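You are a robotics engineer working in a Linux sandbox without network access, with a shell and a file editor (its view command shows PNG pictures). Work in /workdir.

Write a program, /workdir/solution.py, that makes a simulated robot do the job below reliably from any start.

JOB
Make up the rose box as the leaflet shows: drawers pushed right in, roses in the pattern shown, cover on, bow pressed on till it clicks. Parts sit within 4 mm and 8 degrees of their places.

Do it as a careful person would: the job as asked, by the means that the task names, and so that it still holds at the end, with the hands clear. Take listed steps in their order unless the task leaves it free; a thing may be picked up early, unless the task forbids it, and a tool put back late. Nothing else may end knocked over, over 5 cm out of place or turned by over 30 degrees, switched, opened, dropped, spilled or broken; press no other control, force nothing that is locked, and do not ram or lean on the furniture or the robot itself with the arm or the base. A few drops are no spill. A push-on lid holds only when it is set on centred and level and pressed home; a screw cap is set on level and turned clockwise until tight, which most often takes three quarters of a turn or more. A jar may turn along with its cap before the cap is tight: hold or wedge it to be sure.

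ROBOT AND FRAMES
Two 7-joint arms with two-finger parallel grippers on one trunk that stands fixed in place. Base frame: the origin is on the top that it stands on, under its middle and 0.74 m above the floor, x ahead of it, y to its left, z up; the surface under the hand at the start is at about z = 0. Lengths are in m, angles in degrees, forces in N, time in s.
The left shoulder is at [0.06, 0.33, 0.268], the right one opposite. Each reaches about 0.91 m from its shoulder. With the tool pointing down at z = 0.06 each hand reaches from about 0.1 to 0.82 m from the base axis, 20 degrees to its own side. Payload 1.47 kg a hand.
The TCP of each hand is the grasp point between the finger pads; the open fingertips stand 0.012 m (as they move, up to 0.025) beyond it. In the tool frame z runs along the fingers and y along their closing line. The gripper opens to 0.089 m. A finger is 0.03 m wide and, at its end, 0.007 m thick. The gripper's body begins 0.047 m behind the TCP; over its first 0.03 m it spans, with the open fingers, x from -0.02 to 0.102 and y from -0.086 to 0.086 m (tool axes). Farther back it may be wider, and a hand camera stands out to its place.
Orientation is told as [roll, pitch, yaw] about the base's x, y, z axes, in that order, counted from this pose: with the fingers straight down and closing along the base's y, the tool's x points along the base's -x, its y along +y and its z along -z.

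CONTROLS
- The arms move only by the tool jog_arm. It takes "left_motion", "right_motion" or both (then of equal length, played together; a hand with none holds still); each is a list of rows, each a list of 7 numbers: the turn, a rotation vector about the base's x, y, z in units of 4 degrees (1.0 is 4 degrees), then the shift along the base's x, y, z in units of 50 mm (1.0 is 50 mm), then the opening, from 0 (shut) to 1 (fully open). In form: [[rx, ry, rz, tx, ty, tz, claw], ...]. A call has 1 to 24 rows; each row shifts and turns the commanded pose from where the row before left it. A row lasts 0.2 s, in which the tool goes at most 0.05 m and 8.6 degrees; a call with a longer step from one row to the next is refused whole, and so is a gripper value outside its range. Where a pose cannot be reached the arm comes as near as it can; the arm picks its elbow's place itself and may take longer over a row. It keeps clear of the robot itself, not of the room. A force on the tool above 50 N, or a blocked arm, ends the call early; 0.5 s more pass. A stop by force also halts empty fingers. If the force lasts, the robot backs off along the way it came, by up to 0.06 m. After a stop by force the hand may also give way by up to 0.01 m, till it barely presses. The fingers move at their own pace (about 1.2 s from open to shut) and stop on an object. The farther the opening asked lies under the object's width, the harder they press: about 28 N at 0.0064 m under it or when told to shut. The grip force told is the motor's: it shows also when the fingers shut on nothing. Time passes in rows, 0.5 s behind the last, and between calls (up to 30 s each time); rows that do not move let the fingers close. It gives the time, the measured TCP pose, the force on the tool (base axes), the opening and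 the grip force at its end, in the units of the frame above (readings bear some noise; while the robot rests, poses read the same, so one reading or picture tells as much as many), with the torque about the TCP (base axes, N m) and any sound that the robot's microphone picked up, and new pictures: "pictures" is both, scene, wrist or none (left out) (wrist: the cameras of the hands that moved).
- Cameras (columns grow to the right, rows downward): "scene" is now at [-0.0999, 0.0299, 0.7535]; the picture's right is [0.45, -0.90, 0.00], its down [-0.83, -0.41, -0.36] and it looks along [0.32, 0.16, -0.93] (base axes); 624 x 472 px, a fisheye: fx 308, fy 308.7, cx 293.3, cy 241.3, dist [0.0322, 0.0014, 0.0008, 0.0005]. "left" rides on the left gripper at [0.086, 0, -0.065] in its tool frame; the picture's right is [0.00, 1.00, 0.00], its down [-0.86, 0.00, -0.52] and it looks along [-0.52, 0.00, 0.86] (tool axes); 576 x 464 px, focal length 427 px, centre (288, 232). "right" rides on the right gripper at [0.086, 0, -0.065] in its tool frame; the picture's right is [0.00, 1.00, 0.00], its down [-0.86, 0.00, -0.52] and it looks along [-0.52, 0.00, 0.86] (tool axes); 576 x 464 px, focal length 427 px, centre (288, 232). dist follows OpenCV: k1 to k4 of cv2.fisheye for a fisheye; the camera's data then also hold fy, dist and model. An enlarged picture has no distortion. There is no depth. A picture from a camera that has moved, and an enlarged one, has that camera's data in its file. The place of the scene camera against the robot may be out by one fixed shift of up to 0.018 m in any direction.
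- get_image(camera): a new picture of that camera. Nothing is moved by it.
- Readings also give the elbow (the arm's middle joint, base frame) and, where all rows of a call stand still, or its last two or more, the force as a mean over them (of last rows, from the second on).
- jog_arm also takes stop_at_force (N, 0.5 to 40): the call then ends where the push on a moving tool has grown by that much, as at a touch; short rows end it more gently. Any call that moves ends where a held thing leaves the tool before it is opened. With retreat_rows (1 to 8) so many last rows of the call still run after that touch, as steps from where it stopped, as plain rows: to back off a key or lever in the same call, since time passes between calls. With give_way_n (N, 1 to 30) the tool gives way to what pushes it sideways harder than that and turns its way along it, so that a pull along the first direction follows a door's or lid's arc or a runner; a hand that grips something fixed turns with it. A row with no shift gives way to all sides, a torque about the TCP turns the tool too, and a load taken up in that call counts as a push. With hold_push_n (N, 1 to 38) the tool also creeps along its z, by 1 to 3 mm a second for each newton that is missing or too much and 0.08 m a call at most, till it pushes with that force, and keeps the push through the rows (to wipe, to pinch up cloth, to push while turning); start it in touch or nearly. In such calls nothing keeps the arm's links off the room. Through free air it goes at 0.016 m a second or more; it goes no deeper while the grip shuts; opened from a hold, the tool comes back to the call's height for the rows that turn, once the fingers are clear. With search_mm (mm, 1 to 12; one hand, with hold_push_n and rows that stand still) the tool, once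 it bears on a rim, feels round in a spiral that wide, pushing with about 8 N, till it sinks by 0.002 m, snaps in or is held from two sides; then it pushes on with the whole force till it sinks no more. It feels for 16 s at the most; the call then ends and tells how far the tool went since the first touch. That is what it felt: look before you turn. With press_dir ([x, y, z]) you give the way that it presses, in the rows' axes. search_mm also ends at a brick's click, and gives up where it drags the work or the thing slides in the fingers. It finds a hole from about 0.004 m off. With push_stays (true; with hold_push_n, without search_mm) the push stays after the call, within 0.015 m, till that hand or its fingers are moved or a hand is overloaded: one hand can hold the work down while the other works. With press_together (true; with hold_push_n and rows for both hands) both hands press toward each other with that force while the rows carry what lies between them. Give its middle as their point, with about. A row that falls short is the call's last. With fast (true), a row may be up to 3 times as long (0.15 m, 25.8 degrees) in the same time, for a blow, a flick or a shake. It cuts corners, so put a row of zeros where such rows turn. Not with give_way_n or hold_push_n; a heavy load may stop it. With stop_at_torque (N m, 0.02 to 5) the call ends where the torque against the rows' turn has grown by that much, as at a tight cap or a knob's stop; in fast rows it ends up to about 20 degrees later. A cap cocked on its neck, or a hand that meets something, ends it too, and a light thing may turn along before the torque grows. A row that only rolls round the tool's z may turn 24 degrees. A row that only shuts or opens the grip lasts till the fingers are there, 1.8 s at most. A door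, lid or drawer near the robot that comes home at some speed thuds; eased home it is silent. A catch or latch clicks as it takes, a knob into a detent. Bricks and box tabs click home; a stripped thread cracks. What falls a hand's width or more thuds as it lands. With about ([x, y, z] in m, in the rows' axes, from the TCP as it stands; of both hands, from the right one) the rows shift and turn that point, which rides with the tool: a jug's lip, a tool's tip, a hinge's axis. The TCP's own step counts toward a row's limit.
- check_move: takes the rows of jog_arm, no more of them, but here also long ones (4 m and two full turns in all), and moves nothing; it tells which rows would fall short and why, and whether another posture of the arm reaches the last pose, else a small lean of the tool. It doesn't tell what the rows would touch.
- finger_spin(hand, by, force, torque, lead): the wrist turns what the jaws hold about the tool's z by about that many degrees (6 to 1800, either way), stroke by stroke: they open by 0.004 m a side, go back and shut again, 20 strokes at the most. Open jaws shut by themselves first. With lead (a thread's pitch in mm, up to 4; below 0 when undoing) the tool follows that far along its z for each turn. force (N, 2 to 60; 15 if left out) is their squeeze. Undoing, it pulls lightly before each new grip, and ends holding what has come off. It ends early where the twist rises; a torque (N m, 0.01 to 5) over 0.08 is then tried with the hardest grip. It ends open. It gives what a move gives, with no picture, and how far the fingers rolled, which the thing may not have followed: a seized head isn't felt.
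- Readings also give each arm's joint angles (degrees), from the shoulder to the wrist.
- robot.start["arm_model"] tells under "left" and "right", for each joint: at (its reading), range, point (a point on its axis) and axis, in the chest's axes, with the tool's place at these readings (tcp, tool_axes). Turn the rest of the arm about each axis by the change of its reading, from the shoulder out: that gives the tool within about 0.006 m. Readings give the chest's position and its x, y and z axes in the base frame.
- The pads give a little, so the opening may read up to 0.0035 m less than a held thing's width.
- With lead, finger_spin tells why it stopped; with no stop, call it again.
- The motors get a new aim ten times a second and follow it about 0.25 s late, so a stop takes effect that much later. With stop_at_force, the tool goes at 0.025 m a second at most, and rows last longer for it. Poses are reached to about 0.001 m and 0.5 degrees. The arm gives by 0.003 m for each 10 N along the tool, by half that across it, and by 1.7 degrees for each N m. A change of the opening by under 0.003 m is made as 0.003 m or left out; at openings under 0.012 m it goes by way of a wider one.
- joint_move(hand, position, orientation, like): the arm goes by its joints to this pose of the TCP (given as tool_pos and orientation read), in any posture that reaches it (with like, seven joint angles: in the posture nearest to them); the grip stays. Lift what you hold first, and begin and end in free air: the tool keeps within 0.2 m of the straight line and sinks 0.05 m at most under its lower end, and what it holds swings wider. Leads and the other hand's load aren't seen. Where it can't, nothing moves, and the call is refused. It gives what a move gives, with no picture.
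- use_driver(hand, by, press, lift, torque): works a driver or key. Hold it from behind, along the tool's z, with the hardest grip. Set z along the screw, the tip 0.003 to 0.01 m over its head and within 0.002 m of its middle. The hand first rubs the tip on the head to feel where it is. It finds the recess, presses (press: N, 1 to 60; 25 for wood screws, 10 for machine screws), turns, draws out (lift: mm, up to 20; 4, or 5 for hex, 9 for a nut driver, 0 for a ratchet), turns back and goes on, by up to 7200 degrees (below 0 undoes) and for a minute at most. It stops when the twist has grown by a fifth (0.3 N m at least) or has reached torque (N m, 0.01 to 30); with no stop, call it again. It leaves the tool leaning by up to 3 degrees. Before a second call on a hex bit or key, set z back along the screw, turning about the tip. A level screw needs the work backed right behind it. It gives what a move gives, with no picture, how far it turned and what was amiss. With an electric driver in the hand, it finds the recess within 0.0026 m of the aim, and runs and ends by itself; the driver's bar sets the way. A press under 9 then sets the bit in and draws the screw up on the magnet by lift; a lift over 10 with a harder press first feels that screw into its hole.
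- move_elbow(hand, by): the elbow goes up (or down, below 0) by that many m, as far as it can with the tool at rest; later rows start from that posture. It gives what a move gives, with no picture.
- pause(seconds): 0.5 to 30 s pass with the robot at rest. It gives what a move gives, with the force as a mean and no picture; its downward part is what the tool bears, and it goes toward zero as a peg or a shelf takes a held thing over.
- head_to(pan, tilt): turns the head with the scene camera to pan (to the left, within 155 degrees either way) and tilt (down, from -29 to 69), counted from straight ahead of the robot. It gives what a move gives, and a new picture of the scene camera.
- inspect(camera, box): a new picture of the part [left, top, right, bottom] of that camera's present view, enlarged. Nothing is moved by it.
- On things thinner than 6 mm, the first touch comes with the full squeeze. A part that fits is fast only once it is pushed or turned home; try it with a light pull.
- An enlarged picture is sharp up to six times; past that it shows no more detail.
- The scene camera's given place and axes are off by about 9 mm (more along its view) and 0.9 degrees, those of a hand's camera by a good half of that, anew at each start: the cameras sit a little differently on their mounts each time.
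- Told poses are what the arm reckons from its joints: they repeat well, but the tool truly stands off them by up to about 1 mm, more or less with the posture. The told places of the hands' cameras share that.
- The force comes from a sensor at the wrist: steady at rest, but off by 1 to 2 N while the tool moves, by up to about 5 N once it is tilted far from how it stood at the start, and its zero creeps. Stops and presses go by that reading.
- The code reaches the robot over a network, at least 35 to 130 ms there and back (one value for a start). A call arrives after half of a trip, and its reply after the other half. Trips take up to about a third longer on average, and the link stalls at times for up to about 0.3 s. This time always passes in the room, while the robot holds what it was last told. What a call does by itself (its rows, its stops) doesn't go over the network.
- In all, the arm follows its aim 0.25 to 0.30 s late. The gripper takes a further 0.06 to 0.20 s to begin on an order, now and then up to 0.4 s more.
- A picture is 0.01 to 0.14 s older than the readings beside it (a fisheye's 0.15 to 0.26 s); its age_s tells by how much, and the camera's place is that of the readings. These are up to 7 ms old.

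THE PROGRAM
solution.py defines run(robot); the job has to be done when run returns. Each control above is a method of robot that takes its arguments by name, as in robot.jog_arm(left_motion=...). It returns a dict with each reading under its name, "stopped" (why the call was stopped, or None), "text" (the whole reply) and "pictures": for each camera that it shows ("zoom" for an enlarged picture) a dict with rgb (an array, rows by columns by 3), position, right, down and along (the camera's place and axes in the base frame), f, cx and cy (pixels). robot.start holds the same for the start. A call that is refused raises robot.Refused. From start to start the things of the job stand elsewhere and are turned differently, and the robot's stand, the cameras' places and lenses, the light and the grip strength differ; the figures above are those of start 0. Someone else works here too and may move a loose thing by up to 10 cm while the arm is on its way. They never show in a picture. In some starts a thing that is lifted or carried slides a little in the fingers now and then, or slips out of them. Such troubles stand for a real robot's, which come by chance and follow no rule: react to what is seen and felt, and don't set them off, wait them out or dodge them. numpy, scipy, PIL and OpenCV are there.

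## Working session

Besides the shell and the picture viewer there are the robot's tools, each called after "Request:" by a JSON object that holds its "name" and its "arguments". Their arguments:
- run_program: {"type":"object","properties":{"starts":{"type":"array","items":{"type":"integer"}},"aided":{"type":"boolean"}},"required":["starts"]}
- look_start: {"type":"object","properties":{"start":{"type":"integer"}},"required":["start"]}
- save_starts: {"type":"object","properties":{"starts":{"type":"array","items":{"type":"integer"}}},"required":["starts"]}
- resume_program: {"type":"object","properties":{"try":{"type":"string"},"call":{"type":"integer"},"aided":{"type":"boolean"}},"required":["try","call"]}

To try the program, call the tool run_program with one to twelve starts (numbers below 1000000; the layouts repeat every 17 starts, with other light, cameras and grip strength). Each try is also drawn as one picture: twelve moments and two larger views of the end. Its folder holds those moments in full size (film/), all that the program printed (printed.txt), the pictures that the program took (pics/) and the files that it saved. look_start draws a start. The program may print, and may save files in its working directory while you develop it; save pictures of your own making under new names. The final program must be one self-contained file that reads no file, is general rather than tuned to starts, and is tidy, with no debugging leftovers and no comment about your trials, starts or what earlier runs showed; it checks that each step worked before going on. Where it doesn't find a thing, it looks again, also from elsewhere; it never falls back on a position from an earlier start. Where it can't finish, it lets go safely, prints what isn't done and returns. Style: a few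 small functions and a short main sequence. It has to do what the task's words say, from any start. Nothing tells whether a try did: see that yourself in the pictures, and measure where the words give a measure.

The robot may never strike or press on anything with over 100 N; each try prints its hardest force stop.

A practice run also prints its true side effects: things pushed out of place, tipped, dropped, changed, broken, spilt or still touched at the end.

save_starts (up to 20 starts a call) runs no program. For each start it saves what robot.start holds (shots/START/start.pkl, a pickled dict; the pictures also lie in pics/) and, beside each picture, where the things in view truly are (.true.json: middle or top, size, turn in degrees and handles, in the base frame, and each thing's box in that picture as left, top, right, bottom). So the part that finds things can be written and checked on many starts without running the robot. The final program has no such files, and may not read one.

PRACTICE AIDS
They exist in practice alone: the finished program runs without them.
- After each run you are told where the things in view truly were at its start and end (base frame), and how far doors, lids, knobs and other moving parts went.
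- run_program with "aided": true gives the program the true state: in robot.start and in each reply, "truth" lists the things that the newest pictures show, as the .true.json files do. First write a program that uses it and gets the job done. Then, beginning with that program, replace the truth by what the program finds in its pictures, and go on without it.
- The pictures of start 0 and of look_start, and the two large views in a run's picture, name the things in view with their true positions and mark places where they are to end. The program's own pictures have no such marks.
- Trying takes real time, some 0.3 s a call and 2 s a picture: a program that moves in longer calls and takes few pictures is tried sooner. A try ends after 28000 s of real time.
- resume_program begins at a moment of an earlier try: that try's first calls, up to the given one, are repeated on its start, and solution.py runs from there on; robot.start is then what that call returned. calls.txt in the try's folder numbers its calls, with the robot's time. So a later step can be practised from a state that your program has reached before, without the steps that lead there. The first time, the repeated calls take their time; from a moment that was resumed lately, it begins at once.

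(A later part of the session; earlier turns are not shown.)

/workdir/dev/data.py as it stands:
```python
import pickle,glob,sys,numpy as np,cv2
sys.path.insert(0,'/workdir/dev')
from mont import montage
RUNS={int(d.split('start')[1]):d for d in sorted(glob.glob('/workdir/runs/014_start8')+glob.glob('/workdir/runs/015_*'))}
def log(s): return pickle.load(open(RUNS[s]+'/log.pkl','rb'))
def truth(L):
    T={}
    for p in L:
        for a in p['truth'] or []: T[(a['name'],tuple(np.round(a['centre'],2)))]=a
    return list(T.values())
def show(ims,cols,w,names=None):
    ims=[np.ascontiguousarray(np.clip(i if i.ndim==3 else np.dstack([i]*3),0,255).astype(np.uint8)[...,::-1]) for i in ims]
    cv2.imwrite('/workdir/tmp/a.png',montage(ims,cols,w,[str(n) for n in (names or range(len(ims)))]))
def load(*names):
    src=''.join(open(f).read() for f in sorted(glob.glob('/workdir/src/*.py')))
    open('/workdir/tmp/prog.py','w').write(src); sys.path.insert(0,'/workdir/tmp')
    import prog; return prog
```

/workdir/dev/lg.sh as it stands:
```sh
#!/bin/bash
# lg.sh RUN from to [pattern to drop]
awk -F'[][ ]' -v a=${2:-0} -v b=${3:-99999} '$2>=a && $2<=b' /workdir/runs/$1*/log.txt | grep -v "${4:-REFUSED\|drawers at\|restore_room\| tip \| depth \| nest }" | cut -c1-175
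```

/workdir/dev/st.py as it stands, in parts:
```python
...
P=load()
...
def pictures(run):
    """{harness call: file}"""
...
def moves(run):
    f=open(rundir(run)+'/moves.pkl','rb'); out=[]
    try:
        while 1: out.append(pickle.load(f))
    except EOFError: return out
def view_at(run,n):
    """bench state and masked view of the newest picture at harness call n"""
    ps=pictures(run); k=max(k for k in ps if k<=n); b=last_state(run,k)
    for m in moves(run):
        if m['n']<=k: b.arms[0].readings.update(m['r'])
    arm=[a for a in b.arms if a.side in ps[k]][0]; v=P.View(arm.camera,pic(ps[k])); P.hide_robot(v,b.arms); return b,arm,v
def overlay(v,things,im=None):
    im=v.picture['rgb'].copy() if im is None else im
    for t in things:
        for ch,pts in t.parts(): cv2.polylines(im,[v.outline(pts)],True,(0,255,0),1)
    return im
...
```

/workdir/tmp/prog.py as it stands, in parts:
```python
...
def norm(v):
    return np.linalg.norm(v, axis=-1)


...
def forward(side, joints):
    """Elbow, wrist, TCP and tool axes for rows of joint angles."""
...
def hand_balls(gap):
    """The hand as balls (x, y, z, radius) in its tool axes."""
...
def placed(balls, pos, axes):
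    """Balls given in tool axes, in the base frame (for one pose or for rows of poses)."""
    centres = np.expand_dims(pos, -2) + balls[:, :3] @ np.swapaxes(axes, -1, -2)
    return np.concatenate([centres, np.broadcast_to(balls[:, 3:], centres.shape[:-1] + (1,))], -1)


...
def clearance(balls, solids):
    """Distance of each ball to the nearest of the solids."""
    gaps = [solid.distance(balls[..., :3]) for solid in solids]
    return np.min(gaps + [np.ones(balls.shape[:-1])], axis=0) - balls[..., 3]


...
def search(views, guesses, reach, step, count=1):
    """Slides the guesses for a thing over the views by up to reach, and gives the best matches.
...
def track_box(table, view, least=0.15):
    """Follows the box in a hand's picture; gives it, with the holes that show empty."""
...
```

View /workdir/tmp/a.png

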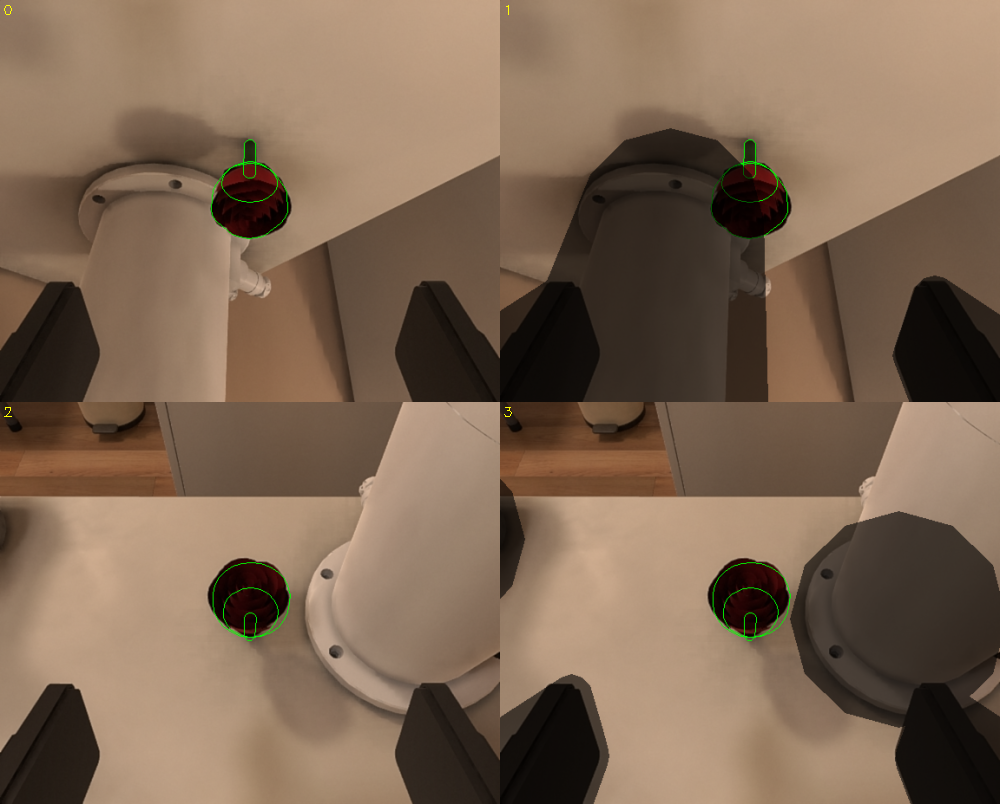

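```bash
cd /workdir; cat src/16_things.py
```

```text
# ---------------------------------------------------------------- things

def disc(x, y, *rings):
    """Points on level circles, each given as (radius, z)."""
    circle = turn("Z", np.arange(0, 360, 15))[:, :, 0]
    return np.concatenate([radius * circle + [x, y, z] for radius, z in rings])


def slab(x, y, half, *heights):
    return np.array([[x + sx * half[0], y + sy * half[1], z] for sx in (-1, 1) for sy in (-1, 1) for z in heights])


def frame(channel, half, width, z):
    """The four sides of a level rim."""
    return [(channel, slab(*s * way * (half - width), np.where(way, width, half), z)) for way in np.eye(2) for s in (-1, 1)]


def rose_shape(colour):
    return [("green", disc(0, 0, (0.002, -HEAD_TO_TIP), (0.0033, -0.044), (0.0033, -0.019))),
            ("green", disc(0, 0, (0.005, -0.02), (0.012, -0.016), (0.0152, -0.011))),
            (colour, disc(0, 0, (0.0155, -0.011), (0.0198, -0.001), (0.0195, 0.008), (0.012, HEAD_TO_TOP)))]


COLOURS = ("red", "white", "purple")
NAMES = {"drawer": "drawer", "cover": "cover", "bow": "bow", **{colour: colour + " rose" for colour in COLOURS}}
SHEET = turn("Y", 30.5) @ np.array([[0, 0, 1], [0, 1, 0], [1, 0, 0]])  # from (up the leaflet, to its left, 0)

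# What each kind looks like: convex parts in its own axes, each with the channel that shows it.
SHAPES = {
    "box": [("foam", slab(0, 0, FOAM_HALF, RIM_Z, FOAM_Z))],
    "veiled box": [("dim", np.r_[slab(0, 0, FOAM_HALF, FOAM_Z), slab(0, 0, (0.09, 0.065), 0.1)])],
    "drawer": [("pink", disc(0, -0.0222, (0.018, 0.025))), ("lilac", disc(0, 0.0222, (0.018, 0.025))),
               *frame("cream", DRAWER_HALF, 0.0012, DRAWER_Z)],
    "cover": frame("copper", BOX_HALF - 0.0011, 0.0016, COVER_Z),
    "peg": [("peg", disc(0, 0, (0.0062, PEG_Z - 0.003), (0.0062, PEG_Z - 0.001)))],
    "bow": [("yellow", disc(0, 0, (BOW_RADIUS, 0.001), (BOW_RADIUS - 0.002, 0.01)))],
    "rack": [("brown", slab(0, 0, RACK_HALF, 0, RACK_Z))],
    "leaflet": [("ink", part @ SHEET.T) for part in (
        slab(0.0425, -0.101, (0.0315, 0.041), 0), disc(0.048, 0.098, (0.036, 0)), disc(0.126, 0.147, (0.03, 0)),
        disc(0.125, 0.048, (0.028, 0)), slab(0.116, -0.052, (0.026, 0.049), 0))],
    **{colour: rose_shape(colour) for colour in COLOURS},
}

# What room each kind takes: blocks in its own axes, each as (middle, half sizes, radius).
BODIES = {
    "box": [((0, 0, 0), (*BOX_HALF, FOAM_Z), 0)],
    "drawer": [((0, 0, 0), (*DRAWER_HALF, DRAWER_Z), 0), ((0, -0.056, 0.015), (0, 0, 0), 0.007)],
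    "cover": [((0, 0, 0), (*BOX_HALF, COVER_Z), 0), ((0, 0, 0.06), (0, 0, 0.007), 0.007)],
    "bow": [((0, 0, 0), (0.022, 0.022, 0), 0.013), ((0, 0, 0), (0, 0, 0.018), 0.012)],
    "rack": [((0, 0, 0), (*RACK_HALF, RACK_Z), 0)],
    "lane": [((0, 0, 0), (0.04, 0.064, DRAWER_Z), 0)],
    **dict.fromkeys(COLOURS, [((0, 0, 0), (0, 0, 0), HEAD_RADIUS), ((0, 0, -0.03), (0, 0, 0.012), 0.0035)]),
}

# How well a match must score in a close picture to count as the thing.
LEAST_SCORE = {"rack": 0.25, "cover": 0.2, "drawer": 0.32, "bow": 0.45, "red": 0.5, "purple": 0.5, "white": 0.42}


@dataclass(eq=False)
class Thing:
    """Something on the table. Its place is the middle of its foot, or of its head for a rose."""
    kind: str
    pos: np.ndarray
    axes: np.ndarray = field(default_factory=lambda: np.eye(3))
    score: float = 0.0
    filled: set = field(default_factory=set)  # of the box: the seats that have their parts
    ajar: dict = field(default_factory=dict)  # of the box: by how much drawers still stand out of their seats

    yaw = property(lambda self: heading(self.axes[:, 0]))
    tilt = property(lambda self: np.degrees(np.arccos(self.axes[2, 2].clip(-1, 1))))
    is_rose = property(lambda self: self.kind in COLOURS)

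    def place(self, points):
        return self.pos + np.asarray(points) @ self.axes.T

    def local(self, points):
        return (points - self.pos) @ self.axes

    def turned(self, angle):
        return replace(self, axes=turn("Z", angle) @ self.axes)

    def moved(self, shift):
        return replace(self, pos=self.pos + shift)

    def carried(self, pos, axes):
        """The thing, given in the axes of a pose, in the base frame."""
        return replace(self, pos=pos + axes @ self.pos, axes=axes @ self.axes)

    def seen_from(self, pos, axes):
        """The thing in the axes of a pose."""
        return self.carried(-pos @ axes, axes.T)

    def seat(self, number):
        """The part that belongs in one of the box's seats, as it sits there."""
        return Thing(SEATS[number][0], self.place(SEATS[number][1]), self.axes)

    def contents(self):
        return [self.seat(number) for number in self.filled]

    def open_seats(self, seats):
        return [number for number in seats if number not in self.filled]

    def parts(self):
        if COVER in self.filled:
            return Thing("veiled box", self.pos, self.axes).parts() + self.seat(COVER).parts()
        heads = [(None, part.parts()[-1][1]) for part in self.contents() if part.is_rose]
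        return [(channel, self.place(points)) for channel, points in SHAPES[self.kind]] + heads

    def channels(self):
        return {channel for channel, _ in self.parts() if channel}

    def solids(self):
        if self.kind == "leaflet":
            return [Block(self.place(SHEET @ [0.148, 0, 0]), (0.152, 0.21, 0.003), self.axes @ SHEET)]
        berth = 0.007 if self.is_rose and self.pos[2] < 0.05 else 0  # a loose rose topples or rolls at a touch
        own = [Block(self.place(middle), half, self.axes, radius + berth) for middle, half, radius in BODIES[self.kind]]
        return own + [solid for part in self.contents() for solid in part.solids()[:1 if part.is_rose else 2]]

    def balls(self):
        """The thing itself as balls, kept off the level it stands on."""
        if self.is_rose:
            return placed(np.array([[0, 0, 0, HEAD_RADIUS - 0.003], [0, 0, -0.035, 0.003]]), self.pos, self.axes)
        (_, half, radius), *others = BODIES[self.kind]
        plan = lattice(np.add(half[:2], radius) - 0.008, 0.025)
        levels = [np.c_[plan + z * UP, np.full(len(plan), 0.008)] for z in np.arange(0.016, max(half[2], 0.02), 0.027)]
        return placed(np.vstack(levels + [[*middle, radius] for middle, _, radius in others if middle[2]]),
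                      self.pos, self.axes)


# ---------------------------------------------------------------- finding things in pictures

def edges(image):
    """Positive just inside the bright parts of an image, negative just outside."""
    return -cv2.Laplacian(cv2.GaussianBlur(image, (0, 0), 1.5), cv2.CV_32F)


def draw(view, thing, z, count, step):
    """How a thing would look on a level grid round it, for each of its channels."""
    images = {channel: np.zeros((2 * (2 * count + 1),) * 2, np.uint8) for channel in thing.channels()}
    toward = view.eye - thing.pos
    for channel, points in sorted(thing.parts(), key=lambda part: (part[0] is None, part[1].mean(0) @ toward)):
        cells = 2 * ((view.onto(points, z) - thing.pos)[:, 1::-1] / step + count) + 0.5
        hull = cv2.convexHull(np.round(16 * cells).astype(np.int32))
        for name, image in images.items():
            cv2.fillConvexPoly(image, hull, 255 * (name == channel), cv2.LINE_8, 4)
    return {name: cv2.resize(image / np.float32(255), None, fx=0.5, fy=0.5, interpolation=cv2.INTER_AREA)
            for name, image in images.items()}


def search(views, guesses, reach, step, count=1):
    """Slides the guesses for a thing over the views by up to reach, and gives the best matches.

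    The guesses share their x and y. A match scores 1 if all its outline is there.
    """
    first = guesses[0]
    points = np.concatenate([points for guess in guesses for _, points in guess.parts()])
    z, span = points[:, 2].mean(), int(reach / step) + 1
    size = int(max(abs(view.onto(points, z) - first.pos)[:, :2].max() for view in views) / step) + 6
    grid = square(at_height(first.pos, z), span + size, step)
    seen = [cv2.erode(view.sample("seen", grid), np.ones((5, 5))) for view in views]
    maps = [{name: edges(view.sample(name, grid)) * mask for name in first.channels()}
            for view, mask in zip(views, seen)]
    scores, weights = np.zeros((len(guesses), 2 * span + 1, 2 * span + 1), np.float32), np.zeros(len(guesses))
    for (i, guess), (view, shown) in product(enumerate(guesses), zip(views, maps)):
        for name, image in draw(view, guess, z, size, step).items():
            scores[i] += cv2.matchTemplate(shown[name], image, cv2.TM_CCORR)
            weights[i] += (edges(image) * image).sum()
    shifts = square(np.zeros(3), span, step)
    odds = np.array([0.85 if 100 < guess.tilt < 170 else 1 for guess in guesses])  # a rose seldom rests on its rim
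    scores *= (odds / np.sqrt(weights * weights.mean()))[:, None, None].astype(np.float32)
    best, matches = scores.max(0), []
    for _ in range(count):
        row, column = np.array(np.unravel_index(best[1:-1, 1:-1].argmax(), (2 * span - 1,) * 2)) + 1
        i = scores[:, row, column].argmax()
        between = [np.clip((high - low) / max(2 * (2 * middle - low - high), 1e-6), -0.5, 0.5) for low, middle, high in
                   (scores[i, row - 1:row + 2, column], scores[i, row, column - 1:column + 2])]
        matches.append(replace(guesses[i].moved(shifts[row, column] + step * np.r_[between, 0]),
                               score=float(scores[i, row, column] * np.sqrt(weights.mean() / weights[i]))))
        best[norm(shifts - shifts[row, column]) < 0.03] = -1
    return matches


def find(view, thing, reach, yaws, count=1):
    """The best matches for a thing, at any of the yaws and anywhere within reach."""
    return search([view], [thing.turned(yaw) for yaw in yaws], reach, 0.003, count)


def refine(views, thing, reach=0.025):
    """A thing's place and yaw, from a guess that is within a few degrees."""
    spread = np.arange(-6, 7) * {"bow": 0, "peg": 0, "drawer": 3}.get(thing.kind, 1)
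    rough = search(views, [thing.turned(angle) for angle in np.unique(spread)], reach, 0.002)[0]
    fine = search(views, [rough.turned(angle) for angle in np.unique(spread / 5)], 0.004, 0.0008)[0]
    return replace(fine, score=rough.score)


def rose_poses(colour, place, floor, step=20):
    """A rose that stands at a place, with its stem in the floor if that is raised, and tipped ones."""
    tipped = [(tilt, way) for tilt in (80, 135) for way in range(0, 360, step)] + [(180, 0)]
    return [Thing(colour, at_height(place, max(floor - STEM, 0) + HEAD_TO_TIP))] + [
        Thing(colour, at_height(place, floor + 0.019), turn("ZY", way, tilt)) for tilt, way in tipped]


def refine_rose(views, rose, floor):
    """A rose's colour, place and tilt, from a guess at its place; floor(place) is the height under it."""
    rose = search(views, rose_poses(rose.kind, rose.pos, floor(rose.pos)), 0.028, 0.002)[0]
    red, purple, green = (np.mean([view.sample(name, square(rose.pos, 8, 0.002)) for view in views])
                          for name in ("red", "purple", "green"))
    colour = "white" if max(red, purple) < 0.15 * (1 - green) else "red" if red > purple else "purple"
    rough = search(views, rose_poses(colour, rose.pos, floor(rose.pos)), 0.015, 0.002)[0]
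    nods = [0] if rough.tilt < 1 else [0, 11] if rough.tilt < 100 else range(-24, 25, 12)
    turns = [0] if rough.tilt < 1 else np.arange(-3, 4) * (4 if rough.tilt < 170 else 26)
    guesses = [replace(rough, axes=turn("Z", angle) @ rough.axes @ turn("Y", nod))
               for angle, nod in product(turns, nods)]
    return replace(search(views, guesses, 0.005, 0.0013)[0], score=rough.score)


def find_holes(view, box):
    """The holes of the foam that show empty, as {number: place}."""
    found = {}
    for number, hole in enumerate(box.place(HOLES)):
        grid = square(hole - 0.0015 * UP, 44, 0.0005)
        light = view.sample("light", grid)
        foam = view.sample("foam", grid) * view.sample("seen", grid) > 0.5
        if foam.mean() < 0.25:
            continue
        labels, count = ndimage.label(light < 0.55 * np.median(light[foam]))
        for blob in (labels == label for label in range(1, count + 1)):
            if not 130 < blob.sum() < 480:
                continue
            middle = grid[blob].mean(0)
            away = norm(grid - middle)
            ring = (away > 0.0065) & (away < 0.008)
            if norm(middle - hole) < 0.014 and away[blob].max() < 0.0068 and foam[ring].mean() > 0.7:
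                found[number] = middle
    return found


def fit_to_holes(box, holes):
    """The box moved onto its holes as found; they set its yaw too where they lie far enough apart."""
    model, found = box.place(HOLES[list(holes)]), np.array(list(holes.values()))
    a, b = (points[:, 0] - points[:, 0].mean() + 1j * (points[:, 1] - points[:, 1].mean()) for points in (model, found))
    box = box.turned(np.angle((b * a.conj()).sum(), deg=True) if abs(a).max() > 0.04 else 0)
    return box.moved(at_height((found - box.place(HOLES[list(holes)])).mean(0), 0))


def fit_mount(camera, misses, extras=0):
    """Sets a camera's mount, and gives some extra unknowns, so that misses(extras) in pixels are least."""
    def errors(x):
        camera.mount = x[:7]
        return np.r_[np.ravel(misses(x[7:])), 0.4 * x[:7] / np.repeat([0.01, 0.005, 0.006], [3, 3, 1])]

    x = optimize.least_squares(errors, np.r_[camera.mount, np.zeros(extras)], loss="soft_l1", x_scale=0.01).x
    camera.mount = x[:7]
    return x[7:]


def calibrate(camera, sightings, box):
    """Makes a hand camera's sightings (view, hole numbers, pixels) of the box agree; gives the box."""
    def posed(x):
        return box.moved(at_height(x, 0)).turned(np.degrees(x[2]))

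    return posed(fit_mount(camera, lambda x: np.concatenate(
        [view.pixels(posed(x).place(HOLES[numbers] - 0.0015 * UP)) - pixels for view, numbers, pixels in sightings]), 3))


def align(view, things):
    """Makes the scene camera show things at the places where the hands' cameras have found them."""
    pairs = [(thing, search([view], [thing], 0.035, 0.002)[0]) for thing in things]
    pairs = [(thing.pos, view.pixels(match.pos)) for thing, match in pairs if match.score > 0.3]
    fit_mount(view.camera, lambda _: [view.pixels(place) - pixel for place, pixel in pairs])


def slot_evidence(view, box):
    """Above 0 if the box's front shows dark slots, below 0 if it shows a plain wall, else 0."""
    def light(x, half):
        patch = box.place([[[x + u, -BOX_HALF[1], z] for u in np.linspace(-half, half, 9)] for z in (0.026, 0.03, 0.033)])
        return np.median(view.sample("light", patch)) if view.sample("seen", patch).mean() > 0.7 else np.nan

    if unit(view.eye - box.place([0, -BOX_HALF[1], 0.03])) @ -box.axes[:, 1] < 0.24:
        return 0.0
    return float(np.nan_to_num(0.82 - np.mean([light(x, 0.022) for x in SLOTS_X]) / light(0, 0.014)).clip(-0.3, 0.3))


def find_stem_tip(view, rose):
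    """The end of a held rose's stem, a stem's length from the head and near where it should be; None if it doesn't show."""
    ahead = rose.place([0, 0, -0.034])
    ray = unit(ahead - view.eye)
    along = unit(np.cross(np.cross(ray, -rose.axes[:, 2]), ray))
    cells = square(np.zeros(3), 70, 0.0004)
    grid = ahead + cells[..., :1] * along + cells[..., 1:2] * np.cross(ray, along)
    green = cv2.morphologyEx(np.uint8(view.sample("green", grid) > 0.4), cv2.MORPH_OPEN, np.ones((4, 4)))
    labels, count = ndimage.label(green)
    sizes = np.bincount(labels[:, 45:96].ravel(), minlength=count + 1)[1:]
    if not count or sizes.max() < 60:
        return None
    stem = grid[labels == sizes.argmax() + 1]
    lengths = stem @ along
    ray = unit(stem[lengths > lengths.max() - 0.003].mean(0) - view.eye)
    points = view.eye + np.arange(0.08, 0.2, 0.0002)[:, None] * ray
    misses = ((norm(points - rose.pos) - HEAD_TO_TIP + 0.0005) / 0.0015) ** 2
    return points[(misses + (norm(points - rose.place([0, 0, -HEAD_TO_TIP])) / 0.005) ** 2).argmin()]
```

```bash
cd /workdir/dev; cat > k14.py <<'EOF'
from st import *
ok=[]
for d in sorted(glob.glob('/workdir/runs/0[23]*')):
    if not glob.glob(d+'/moves.pkl') or not glob.glob(d+'/log.txt'): continue
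    bad={int(m.group(1)) for m in re.finditer(r"\[(\d+) \d+s\].*meet the robot",open(d+'/log.txt').read())}
    for m in moves(d.split('/')[-1]):
        s=m['side']; q=np.array([m['r'][s+'_joint angles']]); g=round(m['r'][s+'_finger_gap'],3)
        pose=P.forward(s,q)[2:]
        if P.norm(pose[0][0,:2]-[0.06,0.33*np.sign(pose[0][0,1])])>0.3 and m['n'] not in bad: continue
        c=[P.clearance(P.placed(P.hand_balls(x),*pose),P.STAND)[0] for x in (g,P.FULL_GAP)]
        row=(round(c[0].min(),3),round(c[1].min(),3),int(c[0].argmin()),g,d.split('/')[-1],m['n'],m['name'][:3],s[0],pose[0][0].round(2))
        if m['n'] in bad: print('BAD',*row,q.round())
        else: ok.append(row)
for r in sorted(ok,key=lambda r:r[0])[:14]: print(*r)
EOF
python3 k14.py
```

```text
BAD 0.022 0.022 21 0.089 034_start16 482 jog r [ 0.05 -0.19  0.08] [[-114.   46.  -84.  164.   13.   70.  146.]]
BAD 0.022 0.022 21 0.089 034_start16 483 jog r [ 0.05 -0.19  0.08] [[-114.   46.  -84.  164.   13.   70.  146.]]
BAD 0.017 0.017 17 0.088 035_start14 679 jog l [0.13 0.23 0.11] [[115.  35. -92. 153.  34. 101. 163.]]
BAD 0.016 0.016 17 0.088 035_start14 680 jog l [0.13 0.23 0.11] [[116.  35. -92. 154.  35. 101. 163.]]
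BAD 0.017 0.017 17 0.088 035_start14 762 jog l [0.13 0.23 0.11] [[116.  35. -93. 154.  35. 101. 163.]]
BAD 0.017 0.017 17 0.088 035_start14 763 jog l [0.13 0.23 0.11] [[116.  35. -93. 153.  35. 101. 163.]]
-0.001 -0.01 21 0.0 034_start11 400 jog l [0.07 0.06 0.03]
0.006 0.006 17 0.088 026_start2 439 joi l [ 0.05 -0.08  0.23]
0.008 0.014 17 0.042 034_start11 398 joi l [0.07 0.06 0.13]
0.009 0.009 14 0.089 029_start0 476 joi r [ 0.12 -0.06  0.2 ]
0.01 0.009 21 0.045 030_start4 120 jog r [0.11 0.09 0.04]
0.012 0.012 15 0.089 030_start6 515 joi l [0.15 0.39 0.3 ]
0.012 0.012 15 0.089 030_start6 569 joi l [0.15 0.39 0.3 ]
0.012 0.012 24 0.048 034_start15 186 jog l [0.12 0.44 0.1 ]
0.012 0.012 24 0.048 034_start15 187 jog l [0.12 0.44 0.06]
0.012 0.012 24 0.031 034_start15 189 jog l [0.12 0.44 0.12]
0.013 0.013 7 0.089 027_start9 67 joi l [0.06 0.08 0.23]
0.013 0.013 24 0.089 034_start15 184 jog l [0.12 0.44 0.1 ]
0.013 0.013 24 0.031 034_start15 188 jog l [0.12 0.44 0.06]
0.013 0.012 16 0.088 035_start12 149 jog l [0.08 0.09 0.1 ]
```

```bash
cd /workdir; dev/lg.sh 035_start7 284 540 "REFUSED\|drawers at\|restore_room\| tip \| depth \|== fetch" | cut -c1-150; tail -n +2 runs/035_start7/surveys.txt | cut -c1-500
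```

```text
[284 461s] planted 0.0
[284 461s] plan purple(0.364,0.495,0.053 y0 s0.95)<0.0,0.4 t0> left 11 0.8 180
[289 467s] hover purple(0.365,0.496,0.053 y0 s0.94)<0.7,1.2 t0> [0.0005 0.0006 0.    ] 0.83
[292 472s] TROUBLE the fingers met something above a purple rose | take:1490 < fetch:2038 < complete:2060
[318 514s] surveyed walls [0.71, 0.86, 2.0] missing {} real 430s
[318 514s] plan purple(0.362,0.494,0.046 y0 s0.78)<-1.9,-0.8 t0> left 11 1.1 180
[322 520s] hover purple(0.368,0.491,0.046 y0 s0.88)<3.6,-4.3 t0> [ 0.0006 -0.0007  0.    ] 0.63
[335 538s]    text: heard: thud
[338 540s] planted 0.95
[338 540s] TROUBLE a rose does not stand in its hole | plant_rose:1775 < fit:2015 < fetch:2038
[365 586s] surveyed walls [0.71, 0.86, 2.0] missing {} real 498s
[365 586s] plan purple(0.426,0.497,0.046 y0 s0.88)<2.6,1.5 t0> left 11 1.3 180
[369 591s] hover purple(0.423,0.490,0.046 y0 s0.89)<-0.3,-5.3 t0> [-0.0007 -0.0011  0.    ] 0.69
[403 633s] planted 0.2
[403 633s] plan white(0.427,0.552,0.046 y0 s0.54)<5.4,-1.4 t0> left 10 1.5 180
[408 639s] hover white(0.421,0.547,0.046 y0 s0.68)<-1.1,-5.6 t0> [-0.0004 -0.0004  0.    ] 0.45
[429 666s] planted 0.0
[429 666s] plan red(0.422,0.615,0.046 y0 s0.73)<0.5,3.6 t0> left 9 1.8 165
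[434 674s] hover red(0.421,0.606,0.046 y0 s0.90)<-1.3,-4.9 t0> [-0.0022 -0.0034  0.    ] 0.52
[456 703s] planted 0.0
[456 703s] set aside purple(0.426,0.261,0.019 y154 t180 s0.84)<1.3,-0.2 t180> left [0.45 0.15 0.02] 9.3 50
[461 740s] hover purple(0.424,0.260,0.019 y128 t180 s0.74)<-1.2,-1.1 t180> [0.0002 0.0006 0.    ] 0.64
[470 761s] plan purple(0.450,0.150,0.020 y-90 t100 s0.00)<0.0,-2.6 t100> left 8 5.0 140
[476 768s] hover purple(0.446,0.147,0.019 y92 t80 s0.57)<0.5,0.3 t80> [-0.0001  0.0004  0.    ] 0.79
[489 789s] planted 0.0
[489 789s] plan cover(0.170,0.070,0.000 y-45 s0.65)<0.2,0.0 0.2> left 14 1.9 180
[496 799s] hover cover(0.170,0.070,0.000 y-45 s0.48)<0.2,0.1 0.4> [ 0.0015 -0.      0.    ] 0.84
[505 812s] check_box 0.0052 0.4
[505 812s] cover in hand cover(0.309,0.370,0.210 y10 s0.11)<-0.8,0.3 1.7> cover(0.310,0.370,0.208 y8 s0.48)<-0.2,-0.3 0.2> true [-0.4 -0.1 45.6] t0 dy
[507 817s] nest (0.003, 0.014, 1) [-0.0004  0.      0.0011]
[508 818s] nest (0.003, 0.002, 1) [0.0002 0.0002 0.0021]
[509 820s] nest (-0.004, 0.002, 1) [0.0025 0.0029 0.0021]
[511 822s] nest (-0.003, 0.003, 0) [0.0049 0.0058 0.0096]
[513 824s] nest (-0.003, -0.005, 0) [0.0055 0.0065 0.0177]
[517 829s] cover top 0.1282
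[521 834s] nest (0.003, 0.014, 1) [-0.0003 -0.0007 -0.001 ]
[522 835s] nest (0.003, 0.002, 1) [0.0004 0.0005 0.0015]
[523 836s] nest (-0.004, 0.002, 1) [-0.0006 -0.0002  0.0001]
[524 838s] nest (-0.003, 0.003, 0) [-0.0012 -0.0018  0.0056]
[526 840s] nest (-0.003, -0.005, 0) [-0.0012 -0.0028  0.0135]
[529 844s] cover top 0.1283
[533 848s]    text: stopped in row 1 (left hand): the held thing left the tool; the commanded pose is now the measured one
[533 848s] TROUBLE the left hand has lost hold of the cover | call:841 < jog:858 < feel:886 < nest_cover:1789
box(0.295,0.367,0.000 y8 s0.82)<-0.1,-0.8 0.1> rack(0.264,-0.370,0.000 y3 s0.26)<-71.5,-922.7 -87.4> cover(0.170,0.070,0.000 y-45 s0.59)<0.2,0.3 0.0> bow(0.475,0.384,0.000 y0 s0.68)<-0.4,0.1> purple(0.421,0.495,0.046 y0 s0.79)<-2.3,-0.4 t0> purple(0.362,0.494,0.046 y0 s0.78)<-1.9,-0.8 t0> red(0.420,0.614,0.046 y0 s0.82)<-2.3,3.2 t0> white(0.420,0.551,0.046 y0 s0.56)<-1.9,-2.2 t0> leaflet(0.551,0.396,0.000 y2 s0.45)
box(0.295,0.367,0.000 y8 s0.82)<0.1,-0.0 -0.1> rack(0.263,-0.369,0.000 y3 s0.25)<-71.8,-921.9 -87.4> cover(0.170,0.070,0.000 y-45 s0.65)<0.2,0.0 0.2> bow(0.475,0.384,0.000 y0 s0.66)<-0.3,0.3> purple(0.426,0.261,0.019 y154 t180 s0.84)<1.3,-0.2 t180> purple(0.426,0.497,0.046 y0 s0.88)<2.6,1.5 t0> red(0.422,0.615,0.046 y0 s0.73)<0.5,3.6 t0> white(0.427,0.552,0.046 y0 s0.54)<5.4,-1.4 t0> leaflet(0.553,0.394,0.000 y1 s0.45)
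```

```bash
cd /workdir; for k in rack cover drawer bow; do echo $k; cat runs/0[23]*/surveys.txt | grep -o "$k([^)]*)<[^>]*>" | python3 -c "
import sys,re
g=[];b=[]
for l in sys.stdin:
    s=float(re.search(r's([\d.]+)\)',l).group(1)); e=list(map(float,re.search(r'<([-\d.]+),([-\d.]+)',l).groups()))
    (g if max(map(abs,e))<12 else b).append((s,l.strip()))
print(len(g),[s for s,_ in sorted(g)[:22]]); print(sorted(set((s,l[:30]) for s,l in b))[:10])"; done; grep -H "met something above" runs/03[3-5]*/log.txt | cut -c6-90; cat dev/k5.py
```

```text
rack
36 [0.37, 0.39, 0.41, 0.41, 0.45, 0.48, 0.48, 0.48, 0.48, 0.49, 0.51, 0.51, 0.53, 0.54, 0.56, 0.57, 0.57, 0.57, 0.59, 0.59, 0.59, 0.59]
[(0.25, 'rack(0.263,-0.369,0.000 y3 s0.'), (0.26, 'rack(0.262,-0.368,0.000 y3 s0.'), (0.26, 'rack(0.263,-0.368,0.000 y3 s0.'), (0.26, 'rack(0.264,-0.370,0.000 y3 s0.'), (0.27, 'rack(0.262,-0.367,0.000 y3 s0.'), (0.27, 'rack(0.263,-0.368,0.000 y3 s0.'), (0.28, 'rack(0.262,-0.367,0.000 y3 s0.'), (0.28, 'rack(0.263,-0.368,0.000 y3 s0.'), (0.28, 'rack(0.266,-0.367,0.000 y1 s0.'), (0.29, 'rack(0.262,-0.367,0.000 y3 s0.')]
cover
137 [0.21, 0.3, 0.31, 0.31, 0.35, 0.37, 0.37, 0.38, 0.39, 0.4, 0.4, 0.41, 0.42, 0.43, 0.43, 0.43, 0.43, 0.43, 0.43, 0.44, 0.44, 0.44]
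[(0.23, 'cover(0.317,-0.339,0.000 y-0 s'), (0.26, 'cover(0.317,-0.339,0.000 y-0 s'), (0.27, 'cover(0.316,-0.339,0.000 y-1 s')]
drawer
118 [0.45, 0.51, 0.53, 0.54, 0.55, 0.55, 0.55, 0.55, 0.55, 0.56, 0.56, 0.56, 0.56, 0.57, 0.57, 0.57, 0.57, 0.57, 0.57, 0.57, 0.57, 0.58]
[]
bow
66 [0.4, 0.42, 0.47, 0.48, 0.48, 0.5, 0.5, 0.51, 0.52, 0.52, 0.53, 0.53, 0.54, 0.64, 0.65, 0.66, 0.68, 0.68, 0.68, 0.69, 0.69, 0.7]
[]
034_start14/log.txt:[255 396s] TROUBLE the fingers met something above a purple rose 
034_start16/log.txt:[396 671s] TROUBLE the fingers met something above a red rose | t
035_start12/log.txt:[207 338s] TROUBLE the fingers met something above a purple rose 
035_start6/log.txt:[409 672s] TROUBLE the fingers met something above a red rose | ta
035_start7/log.txt:[292 472s] TROUBLE the fingers met something above a purple rose |
from st import *
for run,a,b in [(x.split(':')[0],*map(int,x.split(':')[1:])) for x in sys.argv[1:]]:
    print(run)
    for m in moves(run):
        if a<=m['n']<=b and m['name']=='jog_arm':
            s=m['side']; r=m['r']; print(m['n'],np.round(r[s+'_tool_pos'],4),r[s+'_orientation'],'F',r[s+'_ft_force'],'T',r[s+'_ft_torque'],r[s+'_finger_gap'],'STOP' if r.get('stopped') else '')
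```

```bash
cd /workdir/dev; python3 k5.py 035_start12:203:207 035_start6:405:409 035_start7:288:292 034_start14:251:255; cd ..; dev/lg.sh 035_start12 195 207; dev/lg.sh 035_start6 380 409;  dev/lg.sh 034_start14 240 255; grep -c . runs/0[23]*/surveys.txt | wc -l; grep -h -o "rack([^)]*)<[^>]*>" runs/0[23]*/surveys.txt | wc -l;  grep -l "rack(0.26.,-0.3" runs/0[23]*/surveys.txt
```

```text
035_start12
203 [0.307  0.0929 0.113 ] [-0.1, 0.0, -89.9] F [0.1, -0.1, 0.4] T [0.02, 0.03, 0.0] 0.0889 
205 [0.307  0.093  0.1131] [-0.1, 0.0, -89.9] F [0.2, -0.1, 0.3] T [0.02, 0.04, 0.0] 0.0499 
206 [0.3065 0.0928 0.0778] [0.0, 0.0, -89.9] F [-0.1, -0.2, 0.3] T [0.04, 0.0, -0.01] 0.0499 STOP
207 [0.3079 0.0928 0.0781] [0.0, 0.0, -89.9] F [-0.2, -0.3, 1.5] T [0.05, 0.03, 0.0] 0.0499 STOP
035_start6
405 [0.5379 0.2427 0.0748] [13.1, -28.0, -158.5] F [0.1, 1.1, -0.2] T [-0.16, 0.02, 0.07] 0.0889 
407 [0.5379 0.2428 0.0758] [13.1, -28.0, -158.5] F [0.1, 0.9, -0.8] T [-0.17, 0.05, 0.05] 0.0499 
408 [0.5385 0.243  0.0506] [13.2, -28.0, -158.5] F [0.0, 0.6, -1.0] T [-0.14, 0.06, 0.05] 0.0499 STOP
409 [0.5388 0.2427 0.0495] [13.2, -27.9, -158.5] F [-0.1, 0.8, -0.5] T [-0.15, 0.01, 0.07] 0.0499 STOP
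035_start7
288 [0.3642 0.4956 0.1127] [-0.2, -0.3, 89.9] F [-0.4, 0.1, -0.1] T [-0.02, -0.05, 0.0] 0.0884 
290 [0.3643 0.4958 0.113 ] [-0.3, -0.3, 89.9] F [-0.3, 0.2, 0.0] T [-0.02, -0.04, 0.0] 0.0496 
291 [0.3653 0.4967 0.0799] [-0.3, -0.3, 89.9] F [-0.2, 0.0, 0.1] T [0.01, -0.01, -0.01] 0.0496 STOP
292 [0.3655 0.4965 0.0783] [-0.3, -0.3, 89.9] F [-0.3, 0.2, -0.2] T [-0.03, -0.04, 0.0] 0.0496 STOP
034_start14
251 [0.3814 0.0964 0.113 ] [0.1, 0.0, 90.0] F [-0.1, -0.3, -0.1] T [0.04, 0.01, 0.01] 0.0888 
253 [0.3813 0.0964 0.1131] [0.0, 0.0, 90.0] F [-0.1, -0.2, 0.0] T [0.04, 0.0, 0.01] 0.0472 
254 [0.3813 0.0974 0.0795] [0.0, 0.0, 90.0] F [0.0, 0.3, 0.2] T [-0.04, 0.03, 0.0] 0.0472 STOP
255 [0.3818 0.0971 0.079 ] [0.0, 0.1, 90.0] F [0.2, 0.3, 0.1] T [-0.03, 0.05, 0.01] 0.0472 STOP
[199 328s] planted 0.0
[199 328s] == fetch [4 5 6 7] real 309 cpu 21
[199 328s] plan purple(0.306,0.094,0.053 y0 s0.91)<-0.3,-0.7 t0> left 5 1.2 180
[204 333s] hover purple(0.307,0.092,0.053 y0 s0.92)<1.0,-2.6 t0> [0.0004 0.0003 0.    ] 0.82
[207 338s] TROUBLE the fingers met something above a purple rose | take:1490 < fetch:2038 < complete:2060
[383 604s] planted 0.0
[383 604s] == fetch [9 10] real 531 cpu 44
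[383 604s] plan white(0.435,0.164,0.053 y0 s0.86)<-1.5,1.2 t0> left 10 1.0 180
[388 610s] hover white(0.434,0.165,0.053 y0 s0.80)<-2.4,1.8 t0> [-0.0007 -0.0012  0.    ] 0.68
[401 630s] planted 0.0
[401 630s] == fetch [9] real 559 cpu 44
[401 630s] set aside red(0.534,0.237,0.019 y180 t156 s0.63)<-1.2,1.1 t160> left [ 0.43 -0.11  0.02] 11.0 50
[406 667s] hover red(0.531,0.235,0.019 y154 t168 s0.62)<-0.7,0.8 t160> [-0.0027  0.0017  0.    ] 0.52
[409 672s] TROUBLE the fingers met something above a red rose | take:1490 < set_aside:1560 < <genexpr>:2043 < fetch:2043
[247 387s] planted 0.0
[247 387s] == fetch [4 5 6 7] real 349 cpu 21
[247 387s] plan purple(0.381,0.096,0.053 y0 s0.94)<1.8,-2.2 t0> left 5 0.9 180
[252 392s] hover purple(0.381,0.097,0.053 y0 s0.96)<2.3,-1.2 t0> [0.0005 0.0005 0.    ] 0.83
[255 396s] TROUBLE the fingers met something above a purple rose | take:1485 < fetch:2029 < complete:2049
34
50
runs/028_start5/surveys.txt
runs/030_start7/surveys.txt
runs/030_start8/surveys.txt
runs/031_start8/surveys.txt
runs/035_start7/surveys.txt
runs/035_start8/surveys.txt
```

```bash
cd /workdir/dev; python3 - <<'EOF'
from st import *
import json
f=glob.glob('/workdir/shots/7/pics/*scene*.true.json')[0]
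d=json.load(open(f)); d=d if isinstance(d,list) else d.get('things',d)
print([ (a['size']) for a in d if 'rose' == a['name'][-4:]][:9])
ims=[]
for run,n in (('035_start7',289),('035_start12',204),('034_start14',252)):
    b,arm,v=view_at(run,n); im=v.picture['rgb'][120:464,100:476]; ims.append(im)
show(ims,3,420)
# depth reached and finger gaps for all rack takes
from collections import defaultdict
G=defaultdict(list)
for d in sorted(glob.glob('/workdir/runs/03[45]*')):
    run=d.split('/')[-1]; ms={m['n']:m for m in moves(run)}
    for m in re.finditer(r'\[(\d+) \d+s\] hover (\w+)\([^,]*,[^,]*,0.053.*<([-\d.]+),([-\d.]+)',open(d+'/log.txt').read()):
        n=int(m.group(1)); js=[ms[k] for k in range(n+1,n+6) if k in ms]; s=js[0]['side']
        stops=sum(bool(j['r']['stopped']) for j in js[:3]); gap=min(j['r'][s+'_finger_gap'] for j in js)
        G[m.group(2)].append((stops,gap))
for k,v in G.items(): v=np.array(v); print(k,len(v),'stops',np.bincount(v[:,0].astype(int)),np.percentile(v[:,1],[5,50,95]))
EOF
```

```text
[[0.04, 0.04, 0.062], [0.04, 0.04, 0.062], [0.04, 0.04, 0.062], [0.04, 0.04, 0.062], [0.04, 0.04, 0.062], [0.04, 0.04, 0.062], [0.04, 0.04, 0.062], [0.04, 0.04, 0.062], [0.04, 0.04, 0.062]]
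white 36 stops [33  3] [0.0304 0.0308 0.0317]
purple 32 stops [29  0  3] [0.0304  0.0312  0.04828]
red 11 stops [11] [0.0304 0.0308 0.0316]
```

View /workdir/tmp/a.png

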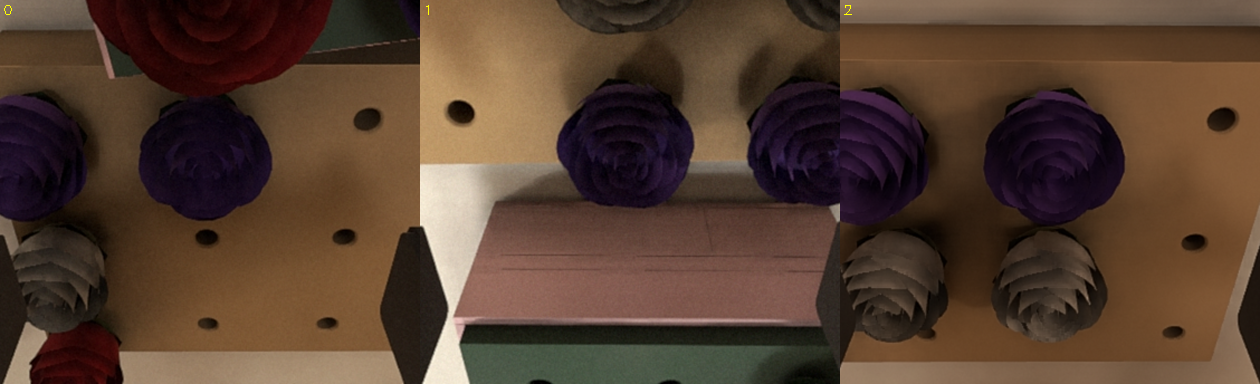

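```bash
cd /workdir/dev; python3 - <<'EOF'
from st import *
for d in sorted(glob.glob('/workdir/runs/0[23]*')):
    if not glob.glob(d+'/moves.pkl') or not glob.glob(d+'/log.txt'): continue
    run=d.split('/')[-1]; ms={m['n']:m for m in moves(run)}
    for m in re.finditer(r'\[(\d+) \d+s\] hover (\w+)\([^,]*,[^,]*,0.053.*<([-\d.]+),([-\d.]+)',open(d+'/log.txt').read()):
        n=int(m.group(1)); js=[ms[k] for k in range(n+1,n+5) if k in ms]; s=js[0]['side']
        for j in js[:3]:
            if j['r']['stopped']: r=j['r']; print(run,j['n'],m.group(2),s[0],m.group(3),m.group(4),r[s+'_tool_pos'],r[s+'_orientation'],r[s+'_finger_gap'],np.round(r[s+'_joint angles']).astype(int),r['stopped'][:110] if j['n'] in(206,207) else '')
EOF
```

```text
028_start9 251 white l 0.7 -2.1 [0.25, 0.1518, 0.0784] [0.0, -0.1, -90.0] 0.0476 [ 11 -31  39 168  30  41 112] 
031_start4 308 white l -0.8 0.6 [0.3477, 0.3516, 0.0774] [0.1, 0.0, 90.3] 0.0462 [-13 -19  10 164   6  35 -98] 
034_start13 284 white l -1.6 -1.3 [0.4048, 0.1652, 0.0779] [-0.1, -0.1, -165.3] 0.0473 [ 20  -1   6 146   0  35  40] 
034_start14 235 white l 2.0 -0.5 [0.3227, 0.1555, 0.079] [-0.1, 0.1, 90.0] 0.0468 [ 10 -15  26 159  11  35 -65] 
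034_start14 254 purple l 2.3 -1.2 [0.3813, 0.0974, 0.0795] [0.0, 0.0, 90.0] 0.0472 [-14   2  50 143  -2  36 -52] 
034_start14 255 purple l 2.3 -1.2 [0.3818, 0.0971, 0.079] [0.0, 0.1, 90.0] 0.0472 [-14   2  50 143  -2  36 -52] 
034_start16 234 white l 0.7 -0.3 [0.3132, 0.1468, 0.0788] [0.0, 0.1, -90.3] 0.0477 [  5 -16  33 159  15  36 114] 
035_start12 206 purple l 1.0 -2.6 [0.3065, 0.0928, 0.0778] [0.0, 0.0, -89.9] 0.0499 [ 26  -9  19 154   5  34 130] stopped in row 9 (left hand): the force on the tool changed by as much as was asked; the commanded pose now li
035_start12 207 purple l 1.0 -2.6 [0.3079, 0.0928, 0.0781] [0.0, 0.0, -89.9] 0.0499 [ 26  -8  19 154   5  34 130] stopped in row 1 (left hand): the force on the tool changed by as much as was asked; the commanded pose now li
035_start7 291 purple l 0.7 1.2 [0.3653, 0.4967, 0.0799] [-0.3, -0.3, 89.9] 0.0496 [ -26   -8   -3  153   -1   34 -118] 
035_start7 292 purple l 0.7 1.2 [0.3655, 0.4965, 0.0783] [-0.3, -0.3, 89.9] 0.0496 [ -26   -7   -3  153   -1   34 -118] 
```

```bash
cd /workdir/dev; python3 - <<'EOF'
from st import *
from collections import Counter
C=Counter(); N=Counter()
for d in sorted(glob.glob('/workdir/runs/02[6-9]*')+glob.glob('/workdir/runs/03*')):
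    if not glob.glob(d+'/moves.pkl') or not glob.glob(d+'/log.txt'): continue
    run=d.split('/')[-1]; ms=moves(run)
    for i,m in enumerate(ms[1:-1],1):
        k=m['k']; s=m['side']
        if k.get('stop_at_force')==4:
            rows=np.array(k[s+'_motion']); gap=round(rows[0,6]*P.FULL_GAP,3)
            if len(rows)>4:
                N[gap]+=1
                if m['r']['stopped']:
                    row=int(re.search(r'row (\d+)',m['r']['stopped']).group(1)); goal=ms[i-1]['r'][s+'_tool_pos'][2]+rows[:,5].sum()*0.05
                    again=ms[i+1]['k'].get('stop_at_force')==4 and bool(ms[i+1]['r']['stopped'])
                    print(run,m['n'],s[0],gap,f'row {row}/{len(rows)}','short',round(1000*(m['r'][s+'_tool_pos'][2]-goal),1),'z',round(goal,3),again)
print(N)
EOF
```

```text
028_start0 144 l 0.047 row 9/9 short 10.4 z 0.029 False
028_start5 79 l 0.045 row 8/8 short 2.3 z 0.036 False
028_start5 487 l 0.045 row 9/9 short 1.6 z 0.036 False
028_start9 251 l 0.047 row 9/9 short 5.4 z 0.073 False
029_start9 553 l 0.047 row 8/8 short 9.5 z 0.031 True
030_start6 373 r 0.047 row 7/9 short 18.1 z 0.03 True
030_start6 530 l 0.047 row 4/8 short 28.2 z 0.029 True
030_start6 531 l 0.047 row 2/6 short 27.7 z 0.029 False
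030_start6 584 r 0.047 row 5/8 short 26.7 z 0.029 True
030_start6 585 r 0.047 row 2/6 short 26.9 z 0.029 False
031_start4 308 l 0.047 row 9/9 short 4.4 z 0.073 False
031_start4 494 l 0.047 row 8/8 short 1.4 z 0.034 False
031_start8 207 l 0.047 row 8/8 short 2.5 z 0.029 False
034_start13 284 l 0.047 row 9/9 short 4.9 z 0.073 False
034_start14 235 l 0.047 row 9/9 short 6.0 z 0.073 False
034_start14 254 l 0.047 row 9/9 short 6.5 z 0.073 True
034_start16 234 l 0.047 row 8/8 short 5.8 z 0.073 False
034_start16 395 l 0.047 row 7/9 short 19.5 z 0.029 True
035_start12 206 l 0.05 row 9/9 short 4.8 z 0.073 True
035_start6 408 l 0.05 row 7/8 short 14.4 z 0.036 True
035_start7 291 l 0.05 row 9/9 short 6.9 z 0.073 True
035_start8 162 l 0.071 row 3/8 short 35.7 z 0.033 False
035_start8 198 l 0.05 row 8/8 short 4.9 z 0.034 True
Counter({np.float64(0.047): 221, np.float64(0.071): 78, np.float64(0.05): 66, np.float64(0.04): 27, np.float64(0.045): 23})
```

```bash
cd /workdir/dev; grep -n -o "rack(0.26.,-0.3[^)]*)" ../runs/03*/surveys.txt ../runs/028*/surveys.txt | cut -c9-70 | tr '\n' ' '; cat > k15.py <<'EOF'
from st import *
rows=[]; ims=[]
for d in sorted(glob.glob('/workdir/runs/03[45]*')):
    run=d.split('/')[-1]; log=open(d+'/log.txt').read(); seat=None
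    for m in re.finditer(r'\[(\d+) \d+s\] (plan (?:red|white|purple)\(.*?> \w+ (\d+) |planted ([\d.]+))',log):
        if m.group(3): seat=int(m.group(3)); continue
        if seat is None: continue
        n=int(m.group(1)); b,arm,v=view_at(run,n); box=b.table.box
        try:
            _,_,v0=view_at(run,max(k for k in pictures(run) if k<n)); box=P.track_box(b.table,v0)[0]
        except Exception as e: continue
        g=box.seat(seat); s=P.search([v],[g],0.02,0.0015)[0]; e=P.norm(s.pos-g.pos)
        rows.append((round(1000*e,1),round(s.score,2),g.kind,run,n,float(m.group(4))))
        if run=='035_start7' and n in(403,429,456): ims.append(overlay(v,[g]))
        seat=None
print(len(rows)); print(*sorted(rows)[-12:],sep='\n'); print(*sorted(rows,key=lambda r:r[1])[:8],sep='\n')
show(ims,3,420)
EOF
timeout 570 python3 k15.py
```

```text
030_start7/surveys.txt:2:rack(0.263,-0.368,0.000 y3 s0.29) 030_start7/surveys.txt:3:rack(0.263,-0.368,0.000 y3 s0.28) 030_start7/surveys.txt:4:rack(0.263,-0.368,0.000 y3 s0.26) 030_start7/surveys.txt:5:rack(0.263,-0.368,0.000 y3 s0.27) 030_start8/surveys.txt:2:rack(0.262,-0.367,0.000 y3 s0.28) 030_start8/surveys.txt:3:rack(0.262,-0.367,0.000 y3 s0.29) 030_start8/surveys.txt:4:rack(0.262,-0.367,0.000 y3 s0.27) 030_start8/surveys.txt:5:rack(0.262,-0.367,0.000 y3 s0.28) 031_start8/surveys.txt:2:rack(0.262,-0.367,0.000 y3 s0.28) 035_start7/surveys.txt:2:rack(0.264,-0.370,0.000 y3 s0.26) 035_start7/surveys.txt:3:rack(0.263,-0.369,0.000 y3 s0.25) 035_start8/surveys.txt:2:rack(0.262,-0.368,0.000 y3 s0.26) 028_start5/surveys.txt:2:rack(0.266,-0.367,0.000 y1 s0.28) 131
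(np.float64(2.4), 0.82, 'white', '035_start7', 248, 0.0)
(np.float64(2.4), 0.95, 'red', '034_start15', 270, 0.0)
(np.float64(2.5), 0.82, 'white', '034_start16', 318, 0.0)
(np.float64(2.5), 0.94, 'red', '035_start8', 358, 0.0)
(np.float64(2.6), 0.65, 'white', '034_start14', 247, 0.0)
(np.float64(2.7), 0.74, 'white', '035_start7', 429, 0.0)
(np.float64(2.7), 0.95, 'red', '034_start14', 228, 0.0)
(np.float64(3.3), 0.93, 'red', '034_start14', 346, 0.0)
(np.float64(4.6), 0.94, 'red', '034_start15', 396, 0.0)
(np.float64(9.9), 0.11, 'purple', '035_start7', 338, 0.95)
(np.float64(12.6), 0.05, 'white', '035_start8', 417, 0.94)
(np.float64(17.3), 0.56, 'purple', '035_start7', 403, 0.2)
(np.float64(12.6), 0.05, 'white', '035_start8', 417, 0.94)
(np.float64(9.9), 0.11, 'purple', '035_start7', 338, 0.95)
(np.float64(2.4), 0.53, 'white', '035_start8', 340, 0.0)
(np.float64(17.3), 0.56, 'purple', '035_start7', 403, 0.2)
(np.float64(2.0), 0.64, 'white', '035_start14', 406, 0.0)
(np.float64(2.6), 0.65, 'white', '034_start14', 247, 0.0)
(np.float64(1.6), 0.7, 'purple', '034_start11', 481, 0.0)
(np.float64(0.7), 0.72, 'white', '035_start14', 532, 0.0)
```

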